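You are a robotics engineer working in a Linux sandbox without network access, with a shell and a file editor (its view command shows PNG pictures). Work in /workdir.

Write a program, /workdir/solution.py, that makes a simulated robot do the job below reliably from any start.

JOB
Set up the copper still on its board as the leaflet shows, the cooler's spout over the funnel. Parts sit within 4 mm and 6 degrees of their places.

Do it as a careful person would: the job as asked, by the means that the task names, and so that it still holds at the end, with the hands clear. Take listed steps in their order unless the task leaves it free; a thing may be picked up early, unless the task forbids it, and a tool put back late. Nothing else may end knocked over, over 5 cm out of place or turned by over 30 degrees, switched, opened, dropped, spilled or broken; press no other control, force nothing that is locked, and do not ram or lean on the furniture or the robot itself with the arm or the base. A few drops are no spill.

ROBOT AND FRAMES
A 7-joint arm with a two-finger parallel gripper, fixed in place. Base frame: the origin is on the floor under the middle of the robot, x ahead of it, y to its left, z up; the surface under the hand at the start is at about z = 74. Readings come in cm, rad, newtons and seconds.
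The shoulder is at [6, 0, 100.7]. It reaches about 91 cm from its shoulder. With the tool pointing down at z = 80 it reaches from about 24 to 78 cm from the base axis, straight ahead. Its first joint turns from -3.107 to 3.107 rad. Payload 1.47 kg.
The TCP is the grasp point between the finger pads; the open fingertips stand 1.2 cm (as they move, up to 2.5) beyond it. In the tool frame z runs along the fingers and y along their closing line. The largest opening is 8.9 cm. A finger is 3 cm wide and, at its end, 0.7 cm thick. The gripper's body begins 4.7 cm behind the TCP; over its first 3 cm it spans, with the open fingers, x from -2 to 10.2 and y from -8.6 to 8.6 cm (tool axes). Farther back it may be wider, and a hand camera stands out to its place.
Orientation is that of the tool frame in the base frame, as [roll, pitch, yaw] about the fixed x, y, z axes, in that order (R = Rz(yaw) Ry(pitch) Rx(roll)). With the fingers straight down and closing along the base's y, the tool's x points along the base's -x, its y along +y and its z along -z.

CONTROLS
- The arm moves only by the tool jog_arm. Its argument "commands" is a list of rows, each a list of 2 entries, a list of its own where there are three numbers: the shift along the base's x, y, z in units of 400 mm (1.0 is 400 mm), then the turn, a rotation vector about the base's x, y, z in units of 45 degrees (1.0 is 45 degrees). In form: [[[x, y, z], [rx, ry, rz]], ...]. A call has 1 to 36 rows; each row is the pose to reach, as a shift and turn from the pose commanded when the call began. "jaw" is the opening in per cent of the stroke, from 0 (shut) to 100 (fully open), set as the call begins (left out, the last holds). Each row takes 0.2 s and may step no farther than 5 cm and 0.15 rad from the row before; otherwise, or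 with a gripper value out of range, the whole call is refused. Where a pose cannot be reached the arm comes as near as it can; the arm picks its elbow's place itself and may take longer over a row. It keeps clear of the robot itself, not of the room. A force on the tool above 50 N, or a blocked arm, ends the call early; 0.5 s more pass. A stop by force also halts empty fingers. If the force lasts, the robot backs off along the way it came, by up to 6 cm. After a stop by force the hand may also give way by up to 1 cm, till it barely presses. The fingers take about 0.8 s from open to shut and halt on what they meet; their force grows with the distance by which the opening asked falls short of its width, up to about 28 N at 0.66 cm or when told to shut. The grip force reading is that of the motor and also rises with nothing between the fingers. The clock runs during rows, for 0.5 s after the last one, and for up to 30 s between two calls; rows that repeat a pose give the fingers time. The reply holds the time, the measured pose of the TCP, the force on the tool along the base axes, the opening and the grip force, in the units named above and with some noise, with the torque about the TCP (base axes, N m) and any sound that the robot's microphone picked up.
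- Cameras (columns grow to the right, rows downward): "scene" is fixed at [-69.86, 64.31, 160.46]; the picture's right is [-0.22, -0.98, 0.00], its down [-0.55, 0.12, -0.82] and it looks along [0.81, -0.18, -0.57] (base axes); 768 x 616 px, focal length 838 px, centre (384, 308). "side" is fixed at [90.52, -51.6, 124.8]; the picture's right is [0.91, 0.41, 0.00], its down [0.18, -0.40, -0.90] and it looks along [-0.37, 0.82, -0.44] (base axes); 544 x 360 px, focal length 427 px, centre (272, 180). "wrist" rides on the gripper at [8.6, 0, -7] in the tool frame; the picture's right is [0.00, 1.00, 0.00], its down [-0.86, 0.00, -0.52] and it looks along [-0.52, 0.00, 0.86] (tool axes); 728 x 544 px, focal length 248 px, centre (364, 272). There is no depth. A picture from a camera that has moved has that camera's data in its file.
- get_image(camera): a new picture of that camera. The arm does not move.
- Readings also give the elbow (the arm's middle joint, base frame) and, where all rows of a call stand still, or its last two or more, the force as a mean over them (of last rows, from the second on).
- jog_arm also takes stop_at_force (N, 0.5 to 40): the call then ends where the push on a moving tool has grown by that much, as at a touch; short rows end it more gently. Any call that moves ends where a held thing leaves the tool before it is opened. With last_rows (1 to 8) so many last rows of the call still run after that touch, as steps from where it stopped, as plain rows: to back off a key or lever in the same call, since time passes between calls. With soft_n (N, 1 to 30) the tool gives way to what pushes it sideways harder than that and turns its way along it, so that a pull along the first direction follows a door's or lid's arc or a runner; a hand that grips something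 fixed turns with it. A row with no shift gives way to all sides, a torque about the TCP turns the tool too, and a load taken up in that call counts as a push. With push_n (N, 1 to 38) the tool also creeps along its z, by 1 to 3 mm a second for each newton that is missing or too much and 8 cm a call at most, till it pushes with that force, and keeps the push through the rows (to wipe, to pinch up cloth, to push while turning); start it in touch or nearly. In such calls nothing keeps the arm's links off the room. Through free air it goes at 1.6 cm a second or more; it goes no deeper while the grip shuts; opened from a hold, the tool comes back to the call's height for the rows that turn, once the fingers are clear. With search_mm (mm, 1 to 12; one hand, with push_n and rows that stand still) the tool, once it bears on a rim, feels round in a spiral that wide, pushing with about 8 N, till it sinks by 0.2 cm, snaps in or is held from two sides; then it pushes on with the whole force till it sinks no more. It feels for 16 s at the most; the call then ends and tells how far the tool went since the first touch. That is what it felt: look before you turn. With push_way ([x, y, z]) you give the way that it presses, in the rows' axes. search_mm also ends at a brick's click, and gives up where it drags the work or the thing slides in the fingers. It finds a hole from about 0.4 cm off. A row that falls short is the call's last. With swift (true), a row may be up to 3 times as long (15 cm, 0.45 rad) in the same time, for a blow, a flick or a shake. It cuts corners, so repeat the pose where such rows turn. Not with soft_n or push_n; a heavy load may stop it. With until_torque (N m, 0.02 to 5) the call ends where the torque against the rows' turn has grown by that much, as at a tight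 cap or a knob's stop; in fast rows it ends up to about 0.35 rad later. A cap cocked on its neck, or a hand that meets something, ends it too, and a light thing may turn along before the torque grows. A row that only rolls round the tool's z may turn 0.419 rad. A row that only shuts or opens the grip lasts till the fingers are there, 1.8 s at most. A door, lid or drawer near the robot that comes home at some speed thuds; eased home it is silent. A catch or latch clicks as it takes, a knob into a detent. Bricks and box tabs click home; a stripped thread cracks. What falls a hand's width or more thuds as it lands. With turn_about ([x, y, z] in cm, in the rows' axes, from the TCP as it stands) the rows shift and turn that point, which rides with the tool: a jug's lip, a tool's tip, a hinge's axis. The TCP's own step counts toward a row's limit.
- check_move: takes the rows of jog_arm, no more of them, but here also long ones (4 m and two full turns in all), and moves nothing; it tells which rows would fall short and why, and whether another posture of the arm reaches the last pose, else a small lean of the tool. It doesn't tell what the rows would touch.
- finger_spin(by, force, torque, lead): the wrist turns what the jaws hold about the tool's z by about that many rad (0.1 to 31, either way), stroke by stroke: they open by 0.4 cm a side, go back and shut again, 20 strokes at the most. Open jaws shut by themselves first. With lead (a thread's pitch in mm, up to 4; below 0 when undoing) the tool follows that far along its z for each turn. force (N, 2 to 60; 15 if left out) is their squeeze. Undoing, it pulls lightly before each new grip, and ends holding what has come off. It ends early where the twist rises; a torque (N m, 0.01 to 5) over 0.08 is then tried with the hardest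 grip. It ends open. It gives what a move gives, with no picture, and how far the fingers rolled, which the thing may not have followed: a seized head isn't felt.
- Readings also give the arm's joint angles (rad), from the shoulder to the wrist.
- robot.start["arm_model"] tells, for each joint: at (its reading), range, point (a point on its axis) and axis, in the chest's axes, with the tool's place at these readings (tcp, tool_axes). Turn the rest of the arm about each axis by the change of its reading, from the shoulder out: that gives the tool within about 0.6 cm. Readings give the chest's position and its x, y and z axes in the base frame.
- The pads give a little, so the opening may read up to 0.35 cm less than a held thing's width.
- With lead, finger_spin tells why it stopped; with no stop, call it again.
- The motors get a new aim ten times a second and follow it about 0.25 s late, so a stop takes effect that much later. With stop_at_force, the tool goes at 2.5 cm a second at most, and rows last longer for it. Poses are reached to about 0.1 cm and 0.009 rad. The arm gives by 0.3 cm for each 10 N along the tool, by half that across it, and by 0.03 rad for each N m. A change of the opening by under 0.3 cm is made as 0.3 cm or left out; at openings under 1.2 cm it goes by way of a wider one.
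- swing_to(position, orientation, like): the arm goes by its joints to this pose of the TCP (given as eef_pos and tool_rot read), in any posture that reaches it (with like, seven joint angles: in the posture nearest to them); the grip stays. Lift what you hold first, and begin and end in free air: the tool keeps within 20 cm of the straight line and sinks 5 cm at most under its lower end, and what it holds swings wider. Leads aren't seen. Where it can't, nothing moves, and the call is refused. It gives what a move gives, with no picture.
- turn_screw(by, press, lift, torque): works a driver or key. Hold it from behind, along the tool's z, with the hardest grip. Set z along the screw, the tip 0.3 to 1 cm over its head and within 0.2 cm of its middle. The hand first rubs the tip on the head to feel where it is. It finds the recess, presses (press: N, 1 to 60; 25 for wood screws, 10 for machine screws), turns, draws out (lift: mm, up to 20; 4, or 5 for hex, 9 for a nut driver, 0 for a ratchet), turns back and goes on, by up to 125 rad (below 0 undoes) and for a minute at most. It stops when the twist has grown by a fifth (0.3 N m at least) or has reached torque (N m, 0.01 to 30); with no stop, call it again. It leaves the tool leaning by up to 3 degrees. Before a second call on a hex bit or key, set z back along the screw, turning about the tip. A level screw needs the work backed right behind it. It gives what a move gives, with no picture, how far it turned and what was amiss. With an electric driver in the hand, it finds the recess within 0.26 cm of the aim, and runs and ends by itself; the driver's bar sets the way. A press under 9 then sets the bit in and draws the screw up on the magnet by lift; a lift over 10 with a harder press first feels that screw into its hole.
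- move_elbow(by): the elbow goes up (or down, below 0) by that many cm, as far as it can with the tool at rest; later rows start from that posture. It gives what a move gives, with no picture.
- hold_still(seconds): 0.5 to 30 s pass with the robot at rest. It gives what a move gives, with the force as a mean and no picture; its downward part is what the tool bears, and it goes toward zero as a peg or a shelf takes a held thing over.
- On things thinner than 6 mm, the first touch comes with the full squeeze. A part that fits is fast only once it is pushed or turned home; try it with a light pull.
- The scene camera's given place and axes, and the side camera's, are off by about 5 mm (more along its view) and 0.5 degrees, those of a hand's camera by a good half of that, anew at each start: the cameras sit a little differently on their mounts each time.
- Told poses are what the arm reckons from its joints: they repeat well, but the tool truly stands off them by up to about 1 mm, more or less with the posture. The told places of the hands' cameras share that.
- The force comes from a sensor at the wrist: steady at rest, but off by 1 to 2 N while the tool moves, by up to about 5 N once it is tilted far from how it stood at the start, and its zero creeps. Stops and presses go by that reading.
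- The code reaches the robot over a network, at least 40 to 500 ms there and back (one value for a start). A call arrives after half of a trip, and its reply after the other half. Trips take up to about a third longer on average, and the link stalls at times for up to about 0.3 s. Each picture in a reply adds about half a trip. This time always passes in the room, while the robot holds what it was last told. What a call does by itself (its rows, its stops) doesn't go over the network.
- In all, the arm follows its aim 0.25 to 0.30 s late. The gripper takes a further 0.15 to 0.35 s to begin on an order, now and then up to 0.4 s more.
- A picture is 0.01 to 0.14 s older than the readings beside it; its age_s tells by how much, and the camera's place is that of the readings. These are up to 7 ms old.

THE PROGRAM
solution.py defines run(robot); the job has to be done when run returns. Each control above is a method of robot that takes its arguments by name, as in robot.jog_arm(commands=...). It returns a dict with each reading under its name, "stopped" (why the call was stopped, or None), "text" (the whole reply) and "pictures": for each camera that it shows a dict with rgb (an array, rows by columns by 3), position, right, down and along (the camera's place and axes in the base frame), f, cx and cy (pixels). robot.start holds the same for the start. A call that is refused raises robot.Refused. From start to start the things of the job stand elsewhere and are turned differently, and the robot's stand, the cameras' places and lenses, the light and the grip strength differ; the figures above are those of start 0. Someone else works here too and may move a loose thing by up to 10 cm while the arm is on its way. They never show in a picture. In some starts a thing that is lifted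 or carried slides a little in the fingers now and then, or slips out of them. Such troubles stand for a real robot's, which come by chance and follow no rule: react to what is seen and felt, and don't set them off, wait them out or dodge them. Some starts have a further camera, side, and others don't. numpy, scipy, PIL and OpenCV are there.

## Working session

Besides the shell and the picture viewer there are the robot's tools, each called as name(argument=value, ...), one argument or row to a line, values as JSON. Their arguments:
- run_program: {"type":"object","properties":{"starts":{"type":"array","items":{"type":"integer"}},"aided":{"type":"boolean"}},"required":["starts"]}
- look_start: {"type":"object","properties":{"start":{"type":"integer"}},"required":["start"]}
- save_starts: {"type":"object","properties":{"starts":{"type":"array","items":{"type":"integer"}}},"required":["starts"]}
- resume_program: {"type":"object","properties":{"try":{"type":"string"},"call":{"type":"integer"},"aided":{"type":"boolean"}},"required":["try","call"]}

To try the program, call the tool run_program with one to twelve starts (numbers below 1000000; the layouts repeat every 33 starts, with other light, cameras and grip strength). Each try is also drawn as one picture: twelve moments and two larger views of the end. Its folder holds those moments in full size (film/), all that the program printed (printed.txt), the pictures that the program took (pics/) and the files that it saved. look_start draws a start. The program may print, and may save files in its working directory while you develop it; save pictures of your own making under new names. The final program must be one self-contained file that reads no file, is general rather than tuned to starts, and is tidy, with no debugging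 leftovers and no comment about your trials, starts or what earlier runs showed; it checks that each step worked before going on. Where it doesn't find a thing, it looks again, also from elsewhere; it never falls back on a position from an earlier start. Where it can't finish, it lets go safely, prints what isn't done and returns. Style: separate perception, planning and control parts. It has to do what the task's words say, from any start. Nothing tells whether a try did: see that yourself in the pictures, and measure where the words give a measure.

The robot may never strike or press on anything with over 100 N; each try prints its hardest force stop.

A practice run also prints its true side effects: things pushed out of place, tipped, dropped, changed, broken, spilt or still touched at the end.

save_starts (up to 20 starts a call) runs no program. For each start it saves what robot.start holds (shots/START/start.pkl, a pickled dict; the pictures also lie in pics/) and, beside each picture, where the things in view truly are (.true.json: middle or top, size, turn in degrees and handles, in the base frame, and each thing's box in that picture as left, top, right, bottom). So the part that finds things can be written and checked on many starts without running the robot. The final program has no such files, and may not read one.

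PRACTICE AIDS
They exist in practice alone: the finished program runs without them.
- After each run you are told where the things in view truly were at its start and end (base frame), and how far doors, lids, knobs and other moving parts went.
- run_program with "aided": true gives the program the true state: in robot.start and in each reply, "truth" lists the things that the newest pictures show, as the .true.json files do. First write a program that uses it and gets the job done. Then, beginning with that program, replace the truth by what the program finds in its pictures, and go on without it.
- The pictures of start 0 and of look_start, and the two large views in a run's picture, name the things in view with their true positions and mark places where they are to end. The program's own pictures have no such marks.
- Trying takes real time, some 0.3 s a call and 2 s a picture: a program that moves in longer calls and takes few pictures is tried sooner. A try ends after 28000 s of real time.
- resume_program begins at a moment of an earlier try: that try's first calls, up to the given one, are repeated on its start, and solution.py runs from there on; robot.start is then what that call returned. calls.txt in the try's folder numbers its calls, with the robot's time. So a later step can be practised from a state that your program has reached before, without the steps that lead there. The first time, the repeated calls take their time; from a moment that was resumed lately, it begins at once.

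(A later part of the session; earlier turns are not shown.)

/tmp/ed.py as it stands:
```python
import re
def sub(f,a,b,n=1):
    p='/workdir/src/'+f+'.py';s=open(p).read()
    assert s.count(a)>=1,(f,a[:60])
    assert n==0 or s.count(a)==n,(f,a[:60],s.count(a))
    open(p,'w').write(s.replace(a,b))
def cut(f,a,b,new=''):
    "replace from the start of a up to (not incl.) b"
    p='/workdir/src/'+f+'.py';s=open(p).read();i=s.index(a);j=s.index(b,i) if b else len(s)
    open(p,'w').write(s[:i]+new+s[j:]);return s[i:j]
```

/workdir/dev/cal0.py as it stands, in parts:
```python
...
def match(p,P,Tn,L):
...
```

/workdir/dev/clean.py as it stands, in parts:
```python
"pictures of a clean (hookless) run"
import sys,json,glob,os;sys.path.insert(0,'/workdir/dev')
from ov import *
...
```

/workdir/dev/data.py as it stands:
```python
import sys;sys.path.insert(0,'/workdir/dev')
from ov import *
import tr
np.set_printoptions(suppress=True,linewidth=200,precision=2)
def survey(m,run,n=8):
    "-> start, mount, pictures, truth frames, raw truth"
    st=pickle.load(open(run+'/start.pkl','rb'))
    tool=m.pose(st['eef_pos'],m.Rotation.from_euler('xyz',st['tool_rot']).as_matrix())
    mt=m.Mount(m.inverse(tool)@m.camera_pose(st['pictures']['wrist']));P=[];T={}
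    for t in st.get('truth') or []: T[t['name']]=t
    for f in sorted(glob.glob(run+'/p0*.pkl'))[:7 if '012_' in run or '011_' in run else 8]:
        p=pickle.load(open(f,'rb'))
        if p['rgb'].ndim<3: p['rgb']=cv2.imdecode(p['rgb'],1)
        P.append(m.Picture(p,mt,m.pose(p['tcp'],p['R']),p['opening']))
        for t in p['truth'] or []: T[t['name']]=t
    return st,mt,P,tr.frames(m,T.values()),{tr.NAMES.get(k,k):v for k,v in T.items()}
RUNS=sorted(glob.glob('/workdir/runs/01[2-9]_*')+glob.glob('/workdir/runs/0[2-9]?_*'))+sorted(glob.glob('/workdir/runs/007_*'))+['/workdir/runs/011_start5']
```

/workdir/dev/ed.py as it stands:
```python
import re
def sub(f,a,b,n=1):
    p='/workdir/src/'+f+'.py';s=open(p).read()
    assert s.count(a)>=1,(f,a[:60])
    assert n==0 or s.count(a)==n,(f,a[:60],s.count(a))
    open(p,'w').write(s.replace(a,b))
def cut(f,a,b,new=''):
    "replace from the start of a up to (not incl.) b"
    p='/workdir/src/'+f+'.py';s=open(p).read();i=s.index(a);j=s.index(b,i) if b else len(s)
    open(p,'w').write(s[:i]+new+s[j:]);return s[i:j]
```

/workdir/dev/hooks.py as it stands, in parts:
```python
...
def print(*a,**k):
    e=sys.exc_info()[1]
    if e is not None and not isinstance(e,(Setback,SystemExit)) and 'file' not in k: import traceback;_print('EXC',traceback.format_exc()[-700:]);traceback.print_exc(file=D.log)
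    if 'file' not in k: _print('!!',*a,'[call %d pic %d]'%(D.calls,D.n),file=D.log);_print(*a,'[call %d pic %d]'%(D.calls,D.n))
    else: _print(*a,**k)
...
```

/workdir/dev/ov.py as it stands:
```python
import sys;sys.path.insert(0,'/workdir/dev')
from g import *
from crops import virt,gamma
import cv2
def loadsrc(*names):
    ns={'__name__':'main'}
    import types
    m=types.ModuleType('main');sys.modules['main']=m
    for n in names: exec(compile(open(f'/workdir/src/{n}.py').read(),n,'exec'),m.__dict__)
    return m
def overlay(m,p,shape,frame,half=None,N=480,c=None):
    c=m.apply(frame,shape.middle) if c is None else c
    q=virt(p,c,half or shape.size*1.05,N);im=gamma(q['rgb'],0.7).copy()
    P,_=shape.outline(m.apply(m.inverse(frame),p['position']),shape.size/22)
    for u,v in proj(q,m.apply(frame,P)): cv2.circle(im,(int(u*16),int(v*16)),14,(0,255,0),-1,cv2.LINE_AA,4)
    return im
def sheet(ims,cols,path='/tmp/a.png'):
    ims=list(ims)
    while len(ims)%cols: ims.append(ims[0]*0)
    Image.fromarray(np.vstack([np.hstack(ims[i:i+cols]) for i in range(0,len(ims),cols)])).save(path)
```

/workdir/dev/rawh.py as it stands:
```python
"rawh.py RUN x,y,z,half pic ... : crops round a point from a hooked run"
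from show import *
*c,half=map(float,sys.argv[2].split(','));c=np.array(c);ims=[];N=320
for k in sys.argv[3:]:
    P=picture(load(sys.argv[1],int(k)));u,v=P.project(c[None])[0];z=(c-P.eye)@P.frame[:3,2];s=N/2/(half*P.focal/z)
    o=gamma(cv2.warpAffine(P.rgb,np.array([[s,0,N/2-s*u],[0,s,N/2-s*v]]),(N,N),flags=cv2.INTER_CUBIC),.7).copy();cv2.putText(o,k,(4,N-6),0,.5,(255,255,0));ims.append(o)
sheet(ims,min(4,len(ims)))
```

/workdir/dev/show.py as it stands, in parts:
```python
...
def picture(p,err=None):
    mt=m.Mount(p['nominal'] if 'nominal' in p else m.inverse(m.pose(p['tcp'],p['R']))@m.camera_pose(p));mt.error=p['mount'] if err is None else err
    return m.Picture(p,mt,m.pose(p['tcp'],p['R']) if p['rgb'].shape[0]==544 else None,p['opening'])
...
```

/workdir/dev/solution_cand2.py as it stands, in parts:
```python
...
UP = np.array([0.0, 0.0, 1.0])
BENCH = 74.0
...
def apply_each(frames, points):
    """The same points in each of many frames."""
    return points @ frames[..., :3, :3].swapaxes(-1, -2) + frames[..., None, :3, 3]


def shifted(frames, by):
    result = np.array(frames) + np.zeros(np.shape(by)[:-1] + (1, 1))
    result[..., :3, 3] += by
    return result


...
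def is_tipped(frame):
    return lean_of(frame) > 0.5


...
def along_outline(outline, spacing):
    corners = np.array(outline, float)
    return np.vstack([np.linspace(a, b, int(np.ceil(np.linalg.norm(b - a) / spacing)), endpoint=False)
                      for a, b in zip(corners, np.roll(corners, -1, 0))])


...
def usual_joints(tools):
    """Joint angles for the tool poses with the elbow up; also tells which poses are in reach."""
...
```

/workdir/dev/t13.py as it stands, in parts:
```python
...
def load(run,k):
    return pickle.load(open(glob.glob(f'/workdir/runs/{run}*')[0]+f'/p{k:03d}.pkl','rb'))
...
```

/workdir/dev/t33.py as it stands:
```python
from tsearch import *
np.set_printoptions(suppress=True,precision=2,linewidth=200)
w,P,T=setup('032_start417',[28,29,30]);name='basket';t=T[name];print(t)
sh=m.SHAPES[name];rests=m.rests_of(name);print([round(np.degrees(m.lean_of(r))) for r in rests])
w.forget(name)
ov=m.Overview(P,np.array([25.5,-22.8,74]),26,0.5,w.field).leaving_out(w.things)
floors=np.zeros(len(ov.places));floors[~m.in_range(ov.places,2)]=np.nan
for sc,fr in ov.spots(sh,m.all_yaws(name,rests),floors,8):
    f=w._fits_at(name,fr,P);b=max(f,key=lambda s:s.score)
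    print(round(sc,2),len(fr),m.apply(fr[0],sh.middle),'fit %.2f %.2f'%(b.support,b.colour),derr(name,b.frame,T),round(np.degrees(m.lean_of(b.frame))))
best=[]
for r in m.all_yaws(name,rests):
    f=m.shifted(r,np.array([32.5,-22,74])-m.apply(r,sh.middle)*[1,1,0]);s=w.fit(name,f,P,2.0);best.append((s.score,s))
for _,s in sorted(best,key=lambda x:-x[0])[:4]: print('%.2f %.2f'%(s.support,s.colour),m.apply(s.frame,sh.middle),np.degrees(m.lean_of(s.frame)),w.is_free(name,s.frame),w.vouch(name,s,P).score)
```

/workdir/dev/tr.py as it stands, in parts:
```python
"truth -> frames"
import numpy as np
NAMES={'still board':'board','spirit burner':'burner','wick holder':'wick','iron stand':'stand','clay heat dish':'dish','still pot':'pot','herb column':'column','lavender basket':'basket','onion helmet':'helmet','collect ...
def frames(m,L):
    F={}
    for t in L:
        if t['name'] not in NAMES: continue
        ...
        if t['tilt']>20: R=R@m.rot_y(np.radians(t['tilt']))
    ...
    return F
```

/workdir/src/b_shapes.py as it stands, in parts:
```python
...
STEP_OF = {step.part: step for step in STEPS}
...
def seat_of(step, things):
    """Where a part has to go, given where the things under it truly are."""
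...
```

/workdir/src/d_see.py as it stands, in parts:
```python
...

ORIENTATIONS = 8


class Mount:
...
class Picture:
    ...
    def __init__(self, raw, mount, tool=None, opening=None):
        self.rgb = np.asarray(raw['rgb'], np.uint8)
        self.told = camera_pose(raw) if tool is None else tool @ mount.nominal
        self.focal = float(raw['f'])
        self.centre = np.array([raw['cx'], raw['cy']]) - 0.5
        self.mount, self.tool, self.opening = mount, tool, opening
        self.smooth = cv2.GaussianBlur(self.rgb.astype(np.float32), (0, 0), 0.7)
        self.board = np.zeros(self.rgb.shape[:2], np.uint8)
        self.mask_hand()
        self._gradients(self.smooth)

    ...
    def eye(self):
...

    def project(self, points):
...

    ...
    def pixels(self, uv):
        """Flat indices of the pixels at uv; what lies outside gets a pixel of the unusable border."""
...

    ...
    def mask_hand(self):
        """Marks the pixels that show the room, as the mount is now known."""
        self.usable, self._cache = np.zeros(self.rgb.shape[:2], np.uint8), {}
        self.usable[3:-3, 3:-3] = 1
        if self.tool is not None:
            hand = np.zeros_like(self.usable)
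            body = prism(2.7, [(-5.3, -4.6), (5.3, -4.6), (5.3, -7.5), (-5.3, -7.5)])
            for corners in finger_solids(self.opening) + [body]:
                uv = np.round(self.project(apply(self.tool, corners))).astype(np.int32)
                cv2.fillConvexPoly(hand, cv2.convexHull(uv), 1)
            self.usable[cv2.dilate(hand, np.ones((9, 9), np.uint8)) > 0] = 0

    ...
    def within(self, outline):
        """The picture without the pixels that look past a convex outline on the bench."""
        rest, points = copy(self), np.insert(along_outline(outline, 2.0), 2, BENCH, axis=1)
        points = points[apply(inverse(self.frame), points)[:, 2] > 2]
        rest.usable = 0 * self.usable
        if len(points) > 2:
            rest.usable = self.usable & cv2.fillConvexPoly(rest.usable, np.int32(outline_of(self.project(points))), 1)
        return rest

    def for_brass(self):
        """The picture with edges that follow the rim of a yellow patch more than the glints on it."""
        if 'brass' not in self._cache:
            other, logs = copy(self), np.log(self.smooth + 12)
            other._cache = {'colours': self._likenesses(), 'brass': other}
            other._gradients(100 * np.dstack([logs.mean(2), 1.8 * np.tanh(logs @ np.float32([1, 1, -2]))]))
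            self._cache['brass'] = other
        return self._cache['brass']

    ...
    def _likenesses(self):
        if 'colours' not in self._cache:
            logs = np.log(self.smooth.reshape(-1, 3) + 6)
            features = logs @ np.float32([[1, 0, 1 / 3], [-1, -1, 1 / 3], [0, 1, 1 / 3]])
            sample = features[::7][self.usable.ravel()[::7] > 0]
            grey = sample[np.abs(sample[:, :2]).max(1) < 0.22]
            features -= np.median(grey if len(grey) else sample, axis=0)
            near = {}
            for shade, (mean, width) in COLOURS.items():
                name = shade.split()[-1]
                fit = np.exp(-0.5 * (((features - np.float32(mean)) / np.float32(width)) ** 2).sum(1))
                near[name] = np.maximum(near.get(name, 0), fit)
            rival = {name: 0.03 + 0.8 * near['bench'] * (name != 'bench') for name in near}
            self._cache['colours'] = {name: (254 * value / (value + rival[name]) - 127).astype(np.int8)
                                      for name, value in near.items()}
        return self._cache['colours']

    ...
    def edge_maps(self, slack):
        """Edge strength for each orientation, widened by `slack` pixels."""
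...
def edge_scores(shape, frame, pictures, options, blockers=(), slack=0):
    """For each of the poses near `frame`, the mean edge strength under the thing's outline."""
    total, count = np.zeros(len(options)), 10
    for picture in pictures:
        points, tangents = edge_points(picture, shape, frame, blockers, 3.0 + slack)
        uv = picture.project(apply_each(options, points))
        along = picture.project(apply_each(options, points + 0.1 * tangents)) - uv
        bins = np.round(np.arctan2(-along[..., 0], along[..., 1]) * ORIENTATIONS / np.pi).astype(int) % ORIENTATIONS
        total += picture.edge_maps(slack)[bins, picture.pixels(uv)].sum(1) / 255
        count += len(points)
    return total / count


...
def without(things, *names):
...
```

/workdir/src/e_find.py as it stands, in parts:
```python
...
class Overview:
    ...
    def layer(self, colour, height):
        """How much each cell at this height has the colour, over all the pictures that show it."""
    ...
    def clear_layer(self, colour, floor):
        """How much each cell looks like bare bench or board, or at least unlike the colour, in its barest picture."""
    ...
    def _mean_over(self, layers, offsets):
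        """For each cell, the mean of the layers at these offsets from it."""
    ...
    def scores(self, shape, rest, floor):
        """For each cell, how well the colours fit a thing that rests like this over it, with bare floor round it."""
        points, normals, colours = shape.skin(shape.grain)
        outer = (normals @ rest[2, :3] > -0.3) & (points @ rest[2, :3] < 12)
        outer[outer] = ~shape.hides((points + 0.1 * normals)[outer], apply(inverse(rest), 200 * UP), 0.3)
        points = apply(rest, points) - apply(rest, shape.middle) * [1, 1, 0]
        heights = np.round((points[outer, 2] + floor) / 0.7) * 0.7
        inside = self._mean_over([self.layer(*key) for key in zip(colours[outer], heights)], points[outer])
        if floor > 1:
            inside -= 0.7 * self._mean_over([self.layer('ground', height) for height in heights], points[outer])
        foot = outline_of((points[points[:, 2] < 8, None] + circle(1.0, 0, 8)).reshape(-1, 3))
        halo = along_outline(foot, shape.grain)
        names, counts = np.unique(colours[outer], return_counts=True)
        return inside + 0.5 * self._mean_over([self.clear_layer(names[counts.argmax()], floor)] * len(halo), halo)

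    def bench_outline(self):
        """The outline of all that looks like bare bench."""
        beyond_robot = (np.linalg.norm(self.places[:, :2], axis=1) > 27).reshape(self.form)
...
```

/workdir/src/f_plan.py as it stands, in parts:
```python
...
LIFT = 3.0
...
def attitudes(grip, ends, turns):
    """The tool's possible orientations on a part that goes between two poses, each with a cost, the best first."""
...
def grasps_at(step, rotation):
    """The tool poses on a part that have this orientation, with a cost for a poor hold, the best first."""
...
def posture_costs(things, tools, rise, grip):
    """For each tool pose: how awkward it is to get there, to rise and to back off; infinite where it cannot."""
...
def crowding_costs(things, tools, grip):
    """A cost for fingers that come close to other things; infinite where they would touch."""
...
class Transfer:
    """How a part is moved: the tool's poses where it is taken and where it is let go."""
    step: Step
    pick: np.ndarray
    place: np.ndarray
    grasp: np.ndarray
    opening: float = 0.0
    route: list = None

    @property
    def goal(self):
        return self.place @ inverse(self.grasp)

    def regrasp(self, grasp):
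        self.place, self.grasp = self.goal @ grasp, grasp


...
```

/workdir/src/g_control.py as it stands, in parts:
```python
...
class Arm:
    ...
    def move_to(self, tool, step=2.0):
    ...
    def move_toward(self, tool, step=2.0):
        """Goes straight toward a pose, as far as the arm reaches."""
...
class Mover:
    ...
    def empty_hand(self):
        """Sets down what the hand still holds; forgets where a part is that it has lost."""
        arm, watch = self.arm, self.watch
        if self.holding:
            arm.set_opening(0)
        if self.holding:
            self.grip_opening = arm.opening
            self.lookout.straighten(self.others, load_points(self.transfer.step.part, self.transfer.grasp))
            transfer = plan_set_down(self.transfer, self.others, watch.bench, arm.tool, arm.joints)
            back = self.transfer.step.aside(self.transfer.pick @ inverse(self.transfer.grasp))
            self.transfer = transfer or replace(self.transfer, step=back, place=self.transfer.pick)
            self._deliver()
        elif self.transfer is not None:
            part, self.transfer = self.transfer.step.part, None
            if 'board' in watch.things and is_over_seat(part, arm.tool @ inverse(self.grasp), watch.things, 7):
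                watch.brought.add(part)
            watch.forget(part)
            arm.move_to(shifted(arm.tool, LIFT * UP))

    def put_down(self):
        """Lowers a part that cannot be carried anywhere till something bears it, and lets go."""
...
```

```bash
cd /workdir && cp -r src dev/src_bak11 && cd dev && cat > /tmp/e.py <<'E'
import sys;sys.path.insert(0,'/workdir/dev')
from ed import *
sub('d_see',"""        self.smooth = cv2.GaussianBlur(self.rgb.astype(np.float32), (0, 0), 0.7)
""","")
sub('d_see','''    @property
    def frame(self):
        return self.told''','''    @property
    def smooth(self):
        return cv2.GaussianBlur(self.rgb.astype(np.float32), (0, 0), 0.7)

    @property
    def frame(self):
        return self.told''')
sub('d_see','''        uv = picture.project(apply_each(options, points))
        along = picture.project(apply_each(options, points + 0.1 * tangents)) - uv
        bins = np.round(np.arctan2(-along[..., 0], along[..., 1]) * ORIENTATIONS / np.pi).astype(int) % ORIENTATIONS
        total += picture.edge_maps(slack)[bins, picture.pixels(uv)].sum(1) / 255
''','''        for batch in (slice(first, first + BATCH) for first in range(0, len(options), BATCH)):
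            uv = picture.project(apply_each(options[batch], points))
            along = picture.project(apply_each(options[batch], points + 0.1 * tangents)) - uv
            bins = np.round(np.arctan2(-along[..., 0], along[..., 1]) * ORIENTATIONS / np.pi).astype(int)
            total[batch] += picture.edge_maps(slack)[bins % ORIENTATIONS, picture.pixels(uv)].sum(1) / 255
''')
sub('d_see','ORIENTATIONS = 8\n','ORIENTATIONS = 8\nBATCH = 256\n')
sub('d_see','''        rest, points = copy(self), np.insert(along_outline(outline, 2.0), 2, BENCH, axis=1)
''','''        self._likenesses()
        rest, points = copy(self), np.insert(along_outline(outline, 2.0), 2, BENCH, axis=1)
''')
sub('g_control','''            arm.move_to(shifted(arm.tool, LIFT * UP))

    def put_down''','''            arm.move_toward(shifted(arm.tool, LIFT * UP))

    def put_down''')
E
python3 /tmp/e.py; time OMP_NUM_THREADS=1 python3 tsearch.py 032_start417 $(seq -s, 28 48) basket 55,-15 66; grep -n "DROP coil" -A28 ../runs/032_start409/log.txt | cut -c1-220
```

```text
gone [] [('basket', [32.5, -22.0, 76.5], 90)]
   seek basket (1, False) sc 0.12 sup 0.25 n 361 err 12.3 ('lean 30/90', array([ 44.9, -15.9,  73.9])) 11s
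   seek basket (2, False) sc 0.36 sup 0.21 n 314 err 50.9 ('lean 116/90', array([ 82.2, -15.5,  76.9])) 19s
   seek basket (1, True) sc 0.11 sup 0.39 n 74 err 35.7 ('lean 2/90', array([61.4, -1.1, 75.6])) 8s
   seek basket (2, True) sc 0.31 sup 0.56 n 72 err 34.9 ('lean 90/90', array([63.9, -1.5, 78.7])) 23s
{}
peak MB 603
340:!! DROP coil seat from [ 55.71 -31.73  94.87] [call 260 pic 72]
341-!! Setback: test drop coil. [call 260 pic 72]
342-!! Setback: the arm did not get through (out of reach). [call 262 pic 72]
343-!! Setback: the arm did not get through (out of reach). [call 263 pic 72]
344- [pic 72 call 265 2927s]
345- [pic 73 call 267 2933s]
346-  call 268 swing_to {} -> [ 60.85 -35.23 101.11] F [-0.3  0.7 -0.3] open 0.0 21.5  q [-0.83  0.7   0.26  0.98  0.18  1.48 -1.58]
347-  call 269 swing_to {} -> [ 60.83 -35.24 101.07] F [-0.3  0.7 -0.4] open 0.0 22.3  q [-0.7   0.69  0.01  0.97  0.34  1.5  -1.65]
348- [pic 74 call 271 2947s]
349-  at_seat coil sc 0.61 sup 0.66 n 227 moved [-0.14  0.02  0.02] 0.0deg err [-0.03 -0.01 -0.01] lean 0.0/0
real	1m14.799s
user	1m14.188s
sys	0m0.583s
```

```bash
cd /workdir/dev && cat > /tmp/e.py <<'E'
import sys;sys.path.insert(0,'/workdir/dev')
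from ed import *
sub('d_see','''        self._likenesses()
        rest, points''','''        rest, points''')
sub('d_see','''        self.usable, self._cache = np.zeros(self.rgb.shape[:2], np.uint8), {}
''','''        self.usable = self.room = np.zeros(self.rgb.shape[:2], np.uint8)
        self._cache = {}
''')
sub('d_see','sample = features[::7][self.usable.ravel()[::7] > 0]','sample = features[::7][self.room.ravel()[::7] > 0]')
sub('e_find','''        if floor > 1:
            inside -= 0.7 * self._mean_over([self.layer('ground', height) for height in heights], points[outer])
''','''        names, counts = np.unique(colours[outer], return_counts=True)
        main = names[counts.argmax()]
        if floor > 1 or (main == 'steel' and is_tipped(rest)):
            inside -= 0.7 * self._mean_over([self.layer('ground', height) for height in heights], points[outer])
''')
sub('e_find','''        names, counts = np.unique(colours[outer], return_counts=True)
        return inside + 0.5 * self._mean_over([self.clear_layer(names[counts.argmax()], floor)] * len(halo), halo)
''','''        return inside + 0.5 * self._mean_over([self.clear_layer(main, floor)] * len(halo), halo)
''')
E
python3 /tmp/e.py; OMP_NUM_THREADS=1 python3 t33.py | head -10;  grep -n "DROP basket" -A22 ../runs/020_start112/log.txt | cut -c1-170 | grep -v "call [0-9]* [js]"
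```

```text
{'name': 'lavender basket', 'centre': [32.5, -22.0, 76.5], 'size': [4.9, 4.9, 6.0], 'yaw': 138.0, 'tilt': 90, 'foot_top_z': [73.0, 79.9]}
[90, 118]
0.58 33 [ 33.   -24.3   75.94] fit 0.60 0.16 0.1 90
0.54 25 [ 32.   -21.8   75.94] fit 0.61 0.17 0.1 90
0.43 40 [27.5  -8.8  76.45] fit 0.25 -0.52 14.0 93
0.41 40 [ 27.5  -14.8   76.45] fit 0.27 -0.16 7.9 92
0.41 40 [ 35.   -16.8   75.94] fit 0.29 0.41 4.8 91
0.41 40 [27.5  -6.3  76.45] fit 0.27 -0.66 15.8 91
0.52 23 [ 35.   -23.8   75.94] fit 0.35 0.18 1.4 123
0.36 40 [ 37.5  -27.8   75.94] fit 0.26 0.20 7.7 89
165:!! DROP basket h21 [pics 39-49 true [56.5, -33.1, 78.1] tilt 90; NOT FOUND] 187s [call 133 pic 50]
167- [pic 50 call 135 746s]
168-  follow helmet sc 1.07 sup 0.86 n 121 moved [ 0.    0.03 -0.  ] 0.0deg err [-0.04  0.07 -0.01] lean 0.0/0
173- [pic 51 call 144 761s]
174- [pic 52 call 146 765s]
175- [pic 53 call 148 770s]
176-  at_seat helmet sc 0.00 sup 0.00 n 0 moved [0. 0. 0.] 0.0deg err [-26.41  11.97  20.51] lean 0.0/125
177-  _sight helmet sc 0.70 sup 0.64 n 214  err [-0.07  0.05 -0.1 ] lean 123.0/125 at [ 57.85 -11.48  80.62] 13s
178- [pic 54 call 150 798s]
179- [pic 55 call 152 802s]
180- [pic 56 call 154 808s]
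181-  at_seat helmet sc 0.00 sup 0.00 n 0 moved [0. 0. 0.] 0.0deg err [-26.41  11.97  20.51] lean 0.0/125
182-  _sight helmet sc 0.71 sup 0.65 n 212  err [ 0.02  0.02 -0.09] lean 122.8/125 at [ 57.86 -11.43  80.62] 2s
183-== helmet ASIDE call 154 819s tilt 105 [-0.35 50.07 78.99  1.21  0.01 -0.31] [-0.61 39.52 81.22  0.    0.    0.65] q3 -0.6
184-!! aside helmet [call 154 pic 57]
186- [pic 57 call 156 830s]
187-  follow helmet sc 0.94 sup 0.75 n 162 moved [-0.01 -0.14  0.12] 2.4deg err [-0.05  0.   -0.04] lean 124.3/125
```

```bash
cd /workdir/dev && grep -n "DROP thermo" ../runs/020_start11[23]/log.txt | cut -c1-170; export OMP_NUM_THREADS=1; (python3 tsearch.py 032_start417 $(seq -s, 28 48) basket 55,-15 66 > /tmp/o1 2>&1 &) ; python3 tsearch.py 020_start112 39,40,41 basket 56,-30 26; sleep 25; cat /tmp/o1; python3 rawh.py 020_start112 56.5,-33.1,78,8 39 40 41 42
```

```text
../runs/020_start112/log.txt:69:!! DROP thermometer h16 [pics 9-14 true [47.8, -8.4, 75.7] tilt 180; err [-2.3   1.39 -0.09] lean 88.2/180] NO PLAN 143s [call 39 pic 15]
../runs/020_start113/log.txt:99:!! DROP thermometer h12 [pics 19-24 true [43.5, 22.0, 75.7] tilt 180; err [-0.05 -0.07  0.08] lean 180.0/180] NO PLAN 90s [call 71 pic 25]
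gone [] [('basket', [56.5, -33.1, 78.1], 90)]
   seek basket (1, False) sc 0.18 sup 0.30 n 102 err 22.8 ('lean 25/90', array([ 33. , -38.4,  75.4])) 6s
   seek basket (2, False) sc 0.38 sup 0.27 n 63 err 14.2 ('lean 116/90', array([ 44.5, -42.9,  77.2])) 11s
   seek basket (1, True) sc 0.21 sup 0.28 n 92 err 13.8 ('lean 23/90', array([ 45.1, -40.9,  75.5])) 5s
   seek basket (2, True) sc 0.75 sup 0.79 n 195 err 0.1 ('lean 88/90', array([ 56.4, -30.1,  77.9])) 7s
{'basket': (0.67, 0.1)}
peak MB 201
```

```bash
cd /workdir/dev && export OMP_NUM_THREADS=1; sleep 20; cat /tmp/o1; python3 tsearch.py 020_start112 9,10,11 thermometer 47,-5 26;  python3 tsearch.py 020_start113 19,20,21 thermometer 45,20 26
```

```text
gone [] [('basket', [32.5, -22.0, 76.5], 90)]
   seek basket (1, False) sc 0.12 sup 0.25 n 361 err 12.3 ('lean 30/90', array([ 44.9, -15.9,  73.9])) 12s
   seek basket (2, False) sc 0.66 sup 0.62 n 433 err 0.1 ('lean 91/90', array([ 30.5, -24.2,  76.5])) 22s
   seek basket (1, True) sc 0.11 sup 0.39 n 74 err 35.7 ('lean 2/90', array([61.4, -1.1, 75.6])) 7s
   seek basket (2, True) sc 0.31 sup 0.56 n 72 err 34.9 ('lean 90/90', array([63.9, -1.5, 78.7])) 21s
{'basket': (0.66, 0.1)}
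peak MB 618
gone ['basket'] [('thermometer', [47.8, -8.4, 75.7], 180)]
   seek thermometer (1, False) sc 0.40 sup 0.38 n 159 err 0.5 ('lean 0/180', array([48. , -8.8, 74. ])) 3s
   seek thermometer (3, False) sc 0.76 sup 0.66 n 131 err 0.1 ('lean 180/180', array([47.8, -8.3, 77.5])) 3s
{'thermometer': (0.67, 0.1)}
peak MB 201
gone [] [('thermometer', [43.5, 22.0, 75.7], 180)]
   seek thermometer (1, False) sc 0.48 sup 0.43 n 103 err 0.3 ('lean 0/180', array([43.7, 22.2, 74. ])) 3s
   seek thermometer (3, False) sc 0.75 sup 0.63 n 89 err 0.1 ('lean 180/180', array([43.5, 21.9, 77.5])) 2s
{'thermometer': (0.67, 0.1)}
peak MB 200
```

```bash
cd /workdir && python3 - <<'E'
import glob,re,collections
D=collections.defaultdict(list);J=[]
for f in sorted(glob.glob('runs/0[23]*/log.txt')):
    part=None;seq=[];tilt=0
    for l in open(f):
        m=re.match(r'== (\w+)( ASIDE)? .*tilt (\d+)',l)
        if m: part=m[1]+('A' if m[2] else '');seq=[];tilt=int(m[3])
        m=re.match(r'  touch short (\S+)',l)
        if m: seq.append(float(m[1]))
        m=re.match(r'  PLACED (\w+) misfit (\S+)(.*)',l)
        if m and seq and not part.endswith('A'):
            D[part].append(seq[-1])
            if len(seq)>1: J.append((f[5:17],part,tilt,seq,m[2],m[3][-30:]))
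            seq=[]
import numpy as np
for k,v in D.items(): print(k,len(v),np.percentile(v,[0,5,50,95,100]).round(2))
for j in J: print(*j)
E
```

```text
burner 42 [-0.13 -0.08 -0.01  0.21  0.42]
wick 41 [-0.17 -0.07  0.02  0.1   0.13]
stand 41 [-0.06 -0.03  0.02  0.08  0.1 ]
dish 41 [-0.11 -0.07  0.02  0.11  0.25]
pot 41 [-0.13 -0.03  0.04  0.21  0.28]
column 37 [-0.02 -0.01  0.02  0.1   0.13]
basket 36 [-0.24 -0.04  0.06  0.16  0.27]
helmet 34 [-0.02 -0.    0.03  0.11  0.12]
flask 35 [-0.04  0.02  0.07  0.14  0.21]
funnel 34 [-0.02 -0.01  0.04  0.11  0.24]
pedestal 33 [-0.04 -0.04  0.02  0.25  0.29]
bucket 34 [-0.06 -0.01  0.04  0.13  0.21]
coil 33 [-0.03 -0.03  0.02  0.12  0.3 ]
pipe 31 [-0.29 -0.1   0.06  0.13  0.24]
thermometer 28 [-0.03  0.02  0.06  0.18  0.19]
021_start150 pipe 46 [0.85, 0.8, 0.66, 0.77, 0.79, 0.77, 0.81, 0.78, 0.9, -0.29] 0.24   ] TRUE [-0.04 -0.2   0.05] 0
021_start150 thermometer 0 [0.67, 0.6, 0.63, 0.68, 0.75, 0.69, 0.66, 0.62, 0.1] 0.25   ] TRUE [-0.13 -0.08  0.  ] 0
021_start157 wick 0 [1.05, 0.03] 0.10   ] TRUE [-0.    0.02 -0.05] 0
021_start157 pot 0 [0.32, 0.02] 0.23   ] TRUE [-0.1   0.02 -0.  ] 0
029_start336 pot 0 [0.32, -0.13] 0.29   ] TRUE [ 0.1   0.12 -0.  ] 0
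029_start338 flask 0 [0.45, 0.09] 0.02   0.01 0.  ] TRUE [0. 0. 0.] 0
029_start338 pipe 0 [1.18, -0.01] 0.19   ] TRUE [-0.15  0.1   0.05] 0
029_start343 funnel 52 [1.43, 1.54, 1.54, 1.59, 1.55, 1.57, 1.51, 0.24] 0.17 01] TRUE [ 0.04 -0.28 -0.  ] 0
032_start412 dish 27 [0.39, 0.39, 0.58, 0.42, 0.25] 0.14 05] TRUE [-0.08  0.09 -0.  ] 0
032_start412 coil 60 [0.42, 0.42, 0.4, 0.37, 0.37, 0.38, 0.44, 0.46, 0.3] 0.76 24] TRUE [ 0.3  -0.12 -0.  ] 0
032_start413 bucket 5 [0.37, 0.13] 0.20 01] TRUE [ 0.02 -0.11  0.  ] 0
```

```bash
cd /workdir/dev && grep -n "DROP pipe" -A45 ../runs/032_start413/log.txt | cut -c1-190 | grep -v "call [0-9]* [js]"; cat t17.py; python3 show.py 032_start413 82 83 84 87
```

```text
399:!! DROP pipe early from [ 43.39 -51.77  88.11] [call 309 pic 81]
400-!! Setback: test drop pipe. [call 309 pic 81]
401- [pic 81 call 312 4000s]
402- [pic 82 call 314 4005s]
403- [pic 83 call 316 4013s]
404-  _sight pipe sc 0.93 sup 0.72 n 490  err [0.01 0.01 0.01] lean 95.9/96 dyaw -0.2 at [ 41.7  -59.12  75.69] 6s
407- [pic 84 call 320 4038s]
408- [pic 85 call 322 4042s]
409- [pic 86 call 324 4047s]
410-  _sight pipe sc 0.94 sup 0.71 n 461  err [ 0.1  -0.01  0.02] lean 96.4/96 dyaw -0.5 at [ 41.74 -59.12  75.76] 5s
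411-  planned 42s
413-  planned 34s
414-!! NO PLAN pipe [ 41.74 -59.12  75.76] 96.42664763072811 [call 326 pic 87]
415- [pic 87 call 327 4192s]
416-!! real 4192s [call 327 pic 88]
"lying planner benchmark: t17.py seed0 seed1 [parts]; realistic spots along the carry"
from t13 import *
from tr import frames
def scene(s):
    F=frames(m,truth(s).values());F['cradle']=F['pipe'].copy()
    for n in F:
        if m.lean_of(F[n])>0.1: F[n]=m.pose([*F[n][:2,3],74])
    feet=[m.apply(f,m.SHAPES[n].skin(1.0)[0]) for n,f in F.items()]
    return F,m.outline_of(np.vstack([p[p[:,2]<75] for p in feet]))
def case(seed,part,k):
    rng=np.random.default_rng([seed,k,sum(map(ord,part))]);s=int(rng.integers(33));W0,bench=scene(s);st=m.STEP_OF[part]
    if part not in W0: return None
    W=m.built_before(st,W0);sh=m.SHAPES[part];rest=m.rests_of(part)[k];seat=(W0['board']@m.pose(st.place))[:3,3]
    for _ in range(400):
        a=rng.uniform(0,.9);c=W0[part][:3,3]*(1-a)+seat*a+np.r_[rng.normal(0,4,2),0];c[2]=74
        g=m.pose(rotation=m.rot_z(rng.uniform(0,7)))@rest;g=m.shifted(g,c-m.apply(g,sh.middle)*[1,1,0]);pts=m.apply(g,sh.skin(.6)[0])
        low=pts[pts[:,2]<74.4];on=m.over('board',W,low)
        if on.all(): g=m.shifted(g,[0,0,1.56]);pts=pts+[0,0,1.56]
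        elif on.any(): continue
        o=m.without(W,part);d=min(m.SHAPES[n].distance(m.apply(m.inverse(f),pts[pts[:,2]>pts[:,2].min()+.25])).min() for n,f in o.items())
        if d>.1 and m.depth_in(bench,c[None])[0]>-1: return s,{**W,part:g},st,bench,on.all()
def settle(tr):
    g=tr.goal
    if tr.step.part=='pipe' and .5<m.lean_of(g)<1:
        ax=m.unit(np.cross(g[:3,1]*np.sign(g[2,1]),m.UP));R=m.rotation_between(g[:3,1]*np.sign(g[2,1]),m.UP);g=m.turned(g,R,m.apply(g,[9.75,0,0]));g[2,3]=75.15
    return g
def chain(W,st,bench,tool,q):
    W=dict(W);out=[]
    for _ in range(7):
        t=time.time();tr=m.plan_next(st,W,bench,tool,q)
        if tr is None: out.append('FAIL(%ds)'%(time.time()-t));break
        sl=lambda T:round(np.degrees(np.arccos(-T[2,2])))
        out.append('%s%s w%.1f>%d %d/%d (%ds)'%('' if tr.step.part==st.part else tr.step.part,'SEAT' if tr.step.spot is None else '',tr.step.grip.width,np.degrees(m.lean_of(tr.goal)),sl(tr.pick),sl(tr.place),time.time()-t))
        W[tr.step.part]=settle(tr);tool,q=m.poised_over(tr.step.part,W)
        if tr.step.part==st.part and tr.step.spot is None: break
    else: out.append('FAIL loop')
    return ' |'.join(out)
if __name__=='__main__':
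  for seed in range(int(sys.argv[1]),int(sys.argv[2])):
    for part in sys.argv[3:] or list(m.STEP_OF):
        part,*ks=part.split(':')
        for k in map(int,ks) if ks else range(len(m.rests_of(part))):
            c=case(seed,part,k)
            if c is None: continue
            s,W,st,bench,on=c;g=W[part];mid=m.apply(g,m.SHAPES[part].middle)
            print('%d %s:%d L%d lean%d r%d%s:'%(seed,part,k,s,np.degrees(m.lean_of(g)),np.linalg.norm(mid[:2]-m.SHOULDER[:2]),' board'*int(on)),chain(W,st,bench,*m.poised_over(part,W)),flush=True)
```

View /tmp/a.png

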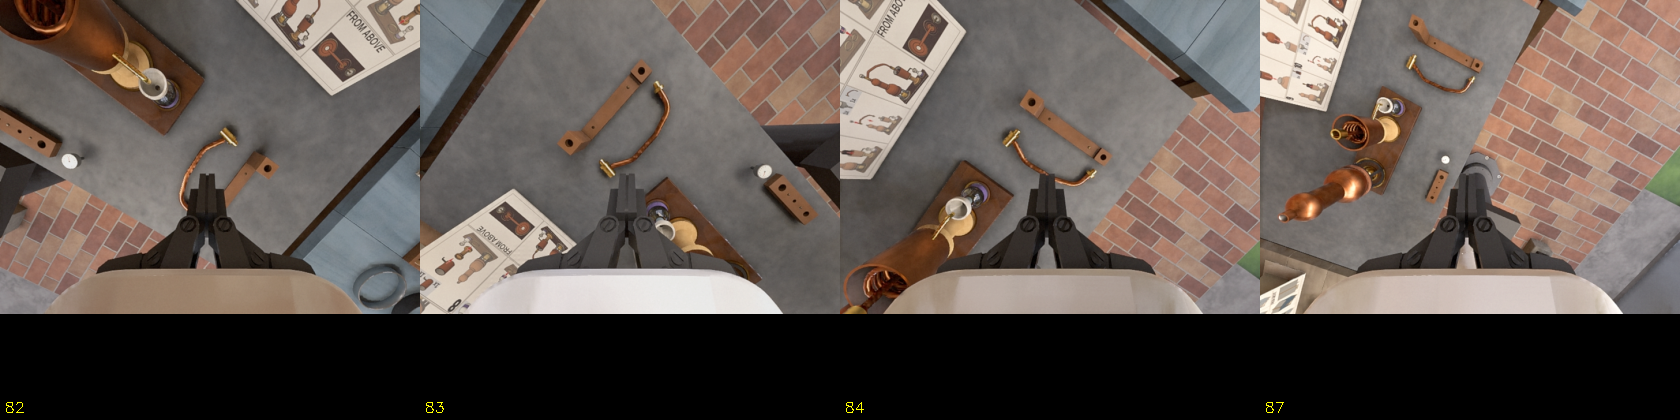

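```bash
cd /workdir/dev && cat t13.py | head -20; cat > t34.py <<'E'
from t17 import *
from show import load
np.set_printoptions(suppress=True,precision=2,linewidth=200)
p=load('032_start413',86);W=dict(p['things']);st=m.STEP_OF['pipe'];print(W['pipe']);print(m.seat_of(st,W));print(W['cradle'])
seat=m.seat_of(st,W);o=m.without(W,'pipe')
for gi,g in enumerate(st.spares):
    s=m.replace(st,grip=g);turns=np.eye(4)[None]
    for nm,goal in(('seat',seat),('cradle',W['cradle'])):
      for c,R in m.attitudes(g,[W['pipe'],goal],turns):
        gr,hc=m.grasps_at(s,R)
        sl=lambda T:round(np.degrees(np.arccos(-T[2,2])))
        T=goal[:3,:3]@g.axes@R;T0=W['pipe'][:3,:3]@g.axes@R
        if not len(gr): print(gi,nm,sl(T0),sl(T),'no grasp');continue
        a=W['pipe']@gr;b=goal@gr
        print(gi,nm,sl(T0),sl(T),T[:,2],len(gr),'pick',m.posture_costs(o,a[:1],3,g),m.crowding_costs(o,a,g).min().round(2),'place',m.posture_costs(o,b[:1],3.2,g),m.usual_joints(b[:1]),m.crowding_costs(o,b,g).min().round(2))
E
OMP_NUM_THREADS=1 python3 t34.py
```

```text
import sys,time;sys.path.insert(0,'/workdir/dev')
from ov import *
np.set_printoptions(suppress=True,linewidth=200,precision=2)
m=loadsrc('a_head','b_shapes','c_hand','d_see','e_find','f_plan')
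def load(run,k):
    return pickle.load(open(glob.glob(f'/workdir/runs/{run}*')[0]+f'/p{k:03d}.pkl','rb'))
if __name__=='__main__':
  for run in ('018_start100','018_start111'):
    p=load(run,10);W=p['things'];st=m.STEP_OF['wick'];f=W['wick']
    print(run,'axis',f[:3,2],'polar',m.heading(f[:3,3]-m.SHOULDER),np.linalg.norm(f[:2,3]-m.SHOULDER[:2]),{n:round(float(m.SHAPES[n].distance(m.apply(m.inverse(g),m.apply(f,m.SHAPES['wick'].skin(.3)[0]))).min()),1) for n,g in W.items() if np.linalg.norm(g[:2,3]-f[:2,3])<16})
    for oth in (m.without(W,'wick'),m.without(W,'wick','column'),{k:W[k] for k in ('board','burner')}):
      out=[]
      for c,rot in m.attitudes(st.grip):
        g,hc=m.grasps_at(st,rot);tilt=round(np.degrees(np.arctan2(rot[0,2],-rot[2,2])))
        if not len(g): out.append('%d:-'%tilt);continue
        turns=m.poses(np.zeros((24,3)),[m.rot_z(a) for a in 2*np.pi*np.arange(24)/24]);r=[]
        for fr,h in ((f,3),(m.seat_of(st,W),st.rise)):
            tools=fr@turns@g[:,None];pc=m.posture_costs(oth,tools[0],h,2.2);cc=m.crowding_costs(oth,tools,st.grip)
            r.append('%d/%d'%(np.isfinite(pc).sum(),np.isfinite(cc+pc).sum()))
        out.append('%d:%s'%(tilt,','.join(r)))
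[[ -0.98  -0.02   0.18  41.7 ]
 [  0.18   0.11   0.98 -59.12]
 [ -0.03   0.99  -0.1   75.69]
 [  0.     0.     0.     1.  ]]
[[ -0.06   1.     0.    53.36]
 [ -1.    -0.06   0.   -18.17]
 [  0.     0.     1.    95.68]
 [  0.     0.     0.     1.  ]]
[[ -1.    -0.     0.    42.39]
 [  0.    -1.    -0.   -61.02]
 [  0.    -0.     1.    74.39]
 [  0.     0.     0.     1.  ]]
0 seat 60 79 [-0.55 -0.82 -0.18] 20 pick [inf] inf place [1.03] (array([[ 0.14,  0.69, -0.02,  1.25, -1.06,  2.13,  0.48]]), array([ True])) 0.0
0 seat 60 79 [-0.55 -0.82 -0.18] 24 pick [inf] inf place [inf] (array([[ 0.14,  0.69, -0.02,  1.25, -1.06,  2.13, -2.66]]), array([ True])) 0.0
0 seat 69 78 [-0.39 -0.9  -0.2 ] 6 pick [inf] inf place [inf] (array([[ 0.16,  0.53, -0.02,  1.5 , -1.1 ,  1.96,  0.53]]), array([ True])) 0.0
0 seat 69 78 [-0.39 -0.9  -0.2 ] 6 pick [inf] inf place [inf] (array([[ 0.16,  0.53, -0.02,  1.5 , -1.1 ,  1.96, -2.61]]), array([ True])) 0.0
0 seat 79 78 no grasp
0 seat 79 78 no grasp
0 cradle 60 79 [-0.85  0.5  -0.18] 20 pick [inf] inf place [inf] (array([[-1.34,  1.95, -0.18,  0.56, -2.9 ,  1.58, -1.98]]), array([False])) 0.0
0 cradle 60 79 [-0.85  0.5  -0.18] 24 pick [inf] inf place [inf] (array([[-0.88,  1.95, -0.08,  0.56, -2.21,  1.61, -2.95]]), array([False])) 0.0
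0 cradle 69 78 [-0.92  0.34 -0.2 ] 6 pick [inf] inf place [inf] (array([[-1.35,  1.95, -0.19,  0.56, -2.9 ,  1.53, -1.9 ]]), array([False])) 0.0
0 cradle 69 78 [-0.92  0.34 -0.2 ] 6 pick [inf] inf place [inf] (array([[-0.86,  1.95, -0.08,  0.56, -2.06,  1.61, -2.95]]), array([False])) 0.0
0 cradle 79 78 no grasp
0 cradle 79 78 no grasp
1 seat 42 79 [-0.75  0.63 -0.2 ] 31 pick [0.89] 0.72 place [inf] (array([[-0.16,  1.95,  0.12,  0.56,  2.87,  1.98,  1.77]]), array([False])) 0.0
1 seat 42 79 [-0.75  0.63 -0.2 ] 31 pick [inf] 0.72 place [inf] (array([[-0.59,  1.73,  0.05,  0.56,  1.64,  2.74,  2.95]]), array([False])) 0.0
1 seat 49 77 [-0.67  0.71 -0.22] 28 pick [1.46] 0.8 place [inf] (array([[-0.24,  1.95,  0.1 ,  0.56,  2.78,  2.03,  1.7 ]]), array([False])) 0.0
1 seat 49 77 [-0.67  0.71 -0.22] 28 pick [inf] 0.8 place [inf] (array([[-0.6 ,  1.64,  0.05,  0.56,  1.53,  2.72,  2.95]]), array([False])) 0.0
1 seat 56 76 [-0.57  0.78 -0.25] 23 pick [1.63] inf place [inf] (array([[-0.37,  1.95,  0.1 ,  0.56,  2.6 ,  2.31,  1.52]]), array([False])) 0.0
1 seat 56 76 [-0.57  0.78 -0.25] 23 pick [inf] inf place [inf] (array([[-0.61,  1.54,  0.06,  0.56,  1.41,  2.69,  2.95]]), array([False])) 0.0
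1 seat 64 74 [-0.45  0.85 -0.27] 13 pick [inf] inf place [inf] (array([[-0.6 ,  1.61,  0.08,  0.56,  1.46,  2.7 ,  0.27]]), array([False])) 0.0
1 seat 64 74 [-0.45  0.85 -0.27] 13 pick [inf] inf place [inf] (array([[-0.63,  1.39,  0.07,  0.56,  1.23,  2.63,  2.95]]), array([False])) 0.0
1 seat 74 73 no grasp
1 seat 74 73 no grasp
1 cradle 42 79 [ 0.58  0.79 -0.2 ] 31 pick [0.89] 0.72 place [inf] (array([[-0.96,  1.95,  0.12,  0.56,  2.4 ,  1.69,  1.9 ]]), array([False])) 0.0
1 cradle 42 79 [ 0.58  0.79 -0.2 ] 31 pick [inf] 0.72 place [inf] (array([[-1.29,  1.95,  0.08,  0.56,  1.44,  2.02,  2.95]]), array([False])) 0.0
1 cradle 49 77 [ 0.67  0.71 -0.22] 28 pick [1.46] 0.8 place [inf] (array([[-1.09,  1.95,  0.11,  0.56,  2.12,  1.92,  1.65]]), array([False])) 0.0
1 cradle 49 77 [ 0.67  0.71 -0.22] 28 pick [inf] 0.8 place [inf] (array([[-1.32,  1.94,  0.08,  0.56,  1.33,  2.05,  2.95]]), array([False])) 0.0
1 cradle 56 76 [ 0.75  0.62 -0.25] 23 pick [1.63] inf place [inf] (array([[-1.31,  1.95,  0.1 ,  0.56,  1.33,  2.08,  0.37]]), array([False])) 0.0
1 cradle 56 76 [ 0.75  0.62 -0.25] 23 pick [inf] inf place [inf] (array([[-1.3 ,  1.95,  0.11,  0.56,  1.35,  2.1 , -2.72]]), array([False])) 0.0
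1 cradle 64 74 [ 0.82  0.5  -0.27] 13 pick [inf] inf place [inf] (array([[-1.32,  1.77,  0.09,  0.56,  1.19,  1.86,  0.07]]), array([False])) 0.0
1 cradle 64 74 [ 0.82  0.5  -0.27] 13 pick [inf] inf place [inf] (array([[-1.32,  1.78,  0.1 ,  0.56,  1.17,  1.89, -2.95]]), array([False])) 0.0
1 cradle 74 73 no grasp
1 cradle 74 73 no grasp
2 seat 32 76 [-0.89 -0.39 -0.24] 51 pick [0.68] inf place [inf] (array([[-0.13,  1.81, -0.07,  0.56, -1.62,  2.65, -0.72]]), array([False])) 0.0
2 seat 32 76 [-0.89 -0.39 -0.24] 51 pick [0.51] inf place [inf] (array([[-0.08,  1.43, -0.05,  0.56, -1.26,  2.53, -2.95]]), array([False])) 0.0
2 seat 40 73 [-0.82 -0.49 -0.3 ] 43 pick [1.29] inf place [inf] (array([[-0.08,  1.33, -0.08,  0.56, -1.12,  2.49, -0.17]]), array([False])) 0.0
2 seat 40 73 [-0.82 -0.49 -0.3 ] 42 pick [inf] inf place [inf] (array([[-0.07,  1.24, -0.03,  0.56, -1.1 ,  2.44, -2.95]]), array([False])) 0.0
2 seat 24 80 [-0.94 -0.27 -0.18] 61 pick [0.59] inf place [inf] (array([[-0.41,  1.95, -0.1 ,  0.56, -2.61,  2.05, -1.86]]), array([False])) 0.0
2 seat 24 80 [-0.94 -0.27 -0.18] 61 pick [0.23] inf place [inf] (array([[-0.09,  1.57, -0.05,  0.56, -1.4 ,  2.57, -2.95]]), array([False])) 0.0
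2 seat 46 70 [-0.74 -0.58 -0.34] 34 pick [inf] inf place [inf] (array([[-0.07,  0.96, -0.02,  0.76, -0.95,  2.26,  0.15]]), array([ True])) 0.0
2 seat 46 70 [-0.74 -0.58 -0.34] 27 pick [inf] inf place [inf] (array([[-0.07,  0.96, -0.01,  0.76, -0.96,  2.26, -2.95]]), array([False])) 0.0
2 seat 53 68 [-0.65 -0.65 -0.38] 30 pick [inf] inf place [inf] (array([[-0.05,  0.76, -0.02,  1.07, -0.92,  2.09,  0.25]]), array([ True])) 0.0
2 seat 53 68 [-0.65 -0.65 -0.38] 30 pick [inf] inf place [inf] (array([[-0.05,  0.76, -0.02,  1.07, -0.92,  2.09, -2.89]]), array([ True])) 0.0
2 seat 61 65 [-0.54 -0.73 -0.42] 13 pick [inf] inf place [0.27] (array([[-0.04,  0.6 , -0.02,  1.29, -0.93,  1.92,  0.3 ]]), array([ True])) 0.0
2 seat 61 65 [-0.54 -0.73 -0.42] 23 pick [inf] inf place [inf] (array([[-0.04,  0.6 , -0.02,  1.29, -0.93,  1.92, -2.84]]), array([ True])) 0.0
2 seat 71 63 [-0.39 -0.8  -0.45] 2 pick [inf] inf place [0.28] (array([[-0.03,  0.44, -0.02,  1.53, -0.97,  1.72,  0.35]]), array([ True])) 0.0
2 seat 71 63 [-0.39 -0.8  -0.45] 9 pick [inf] inf place [inf] (array([[ 0.03,  0.44, -0.09,  1.53, -0.94,  1.7 ,  2.95]]), array([False])) 0.0
2 cradle 32 76 [-0.44  0.87 -0.24] 51 pick [0.68] inf place [inf] (array([[-1.14,  1.95, -0.15,  0.56, -2.9 ,  2.51, -2.1 ]]), array([False])) 0.0
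2 cradle 32 76 [-0.44  0.87 -0.24] 51 pick [0.51] inf place [inf] (array([[-0.98,  1.95, -0.1 ,  0.56, -2.66,  2.48, -2.95]]), array([False])) 0.0
2 cradle 40 73 [-0.54  0.79 -0.3 ] 43 pick [1.29] inf place [inf] (array([[-1.36,  1.95, -0.17,  0.56, -2.9 ,  1.86, -2.3 ]]), array([False])) 0.0
2 cradle 40 73 [-0.54  0.79 -0.3 ] 42 pick [inf] inf place [inf] (array([[-0.94,  1.95, -0.07,  0.56, -2.41,  1.84, -2.95]]), array([False])) 0.0
2 cradle 24 80 [-0.33  0.93 -0.18] 61 pick [0.59] inf place [inf] (array([[-1.09,  1.95,  0.12,  0.56,  2.79,  1.83,  2.95]]), array([False])) 0.0
2 cradle 24 80 [-0.33  0.93 -0.18] 61 pick [0.23] inf place [inf] (array([[-0.88,  1.95,  0.17,  0.56,  2.9 ,  1.87,  1.4 ]]), array([False])) 0.0
2 cradle 46 70 [-0.62  0.71 -0.34] 34 pick [inf] inf place [inf] (array([[-1.41,  1.95, -0.18,  0.56, -2.9 ,  1.74, -2.28]]), array([False])) 0.0
2 cradle 46 70 [-0.62  0.71 -0.34] 27 pick [inf] inf place [inf] (array([[-0.91,  1.95, -0.06,  0.56, -2.26,  1.76, -2.95]]), array([False])) 0.0
2 cradle 53 68 [-0.69  0.62 -0.38] 30 pick [inf] inf place [inf] (array([[-1.43,  1.95, -0.18,  0.56, -2.9 ,  1.68, -2.24]]), array([False])) 0.0
2 cradle 53 68 [-0.69  0.62 -0.38] 30 pick [inf] inf place [inf] (array([[-0.89,  1.95, -0.06,  0.56, -2.13,  1.72, -2.95]]), array([False])) 0.0
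2 cradle 61 65 [-0.76  0.5  -0.42] 13 pick [inf] inf place [inf] (array([[-1.44,  1.95, -0.19,  0.56, -2.9 ,  1.63, -2.18]]), array([False])) 0.0
2 cradle 61 65 [-0.76  0.5  -0.42] 23 pick [inf] inf place [inf] (array([[-0.88,  1.95, -0.07,  0.56, -2.01,  1.72, -2.95]]), array([False])) 0.0
2 cradle 71 63 [-0.82  0.34 -0.45] 2 pick [inf] inf place [inf] (array([[-1.41,  1.95, -0.19,  0.56, -2.9 ,  1.6 , -2.05]]), array([False])) 0.0
2 cradle 71 63 [-0.82  0.34 -0.45] 9 pick [inf] inf place [inf] (array([[-0.86,  1.95, -0.07,  0.56, -1.86,  1.77, -2.95]]), array([False])) 0.0
```

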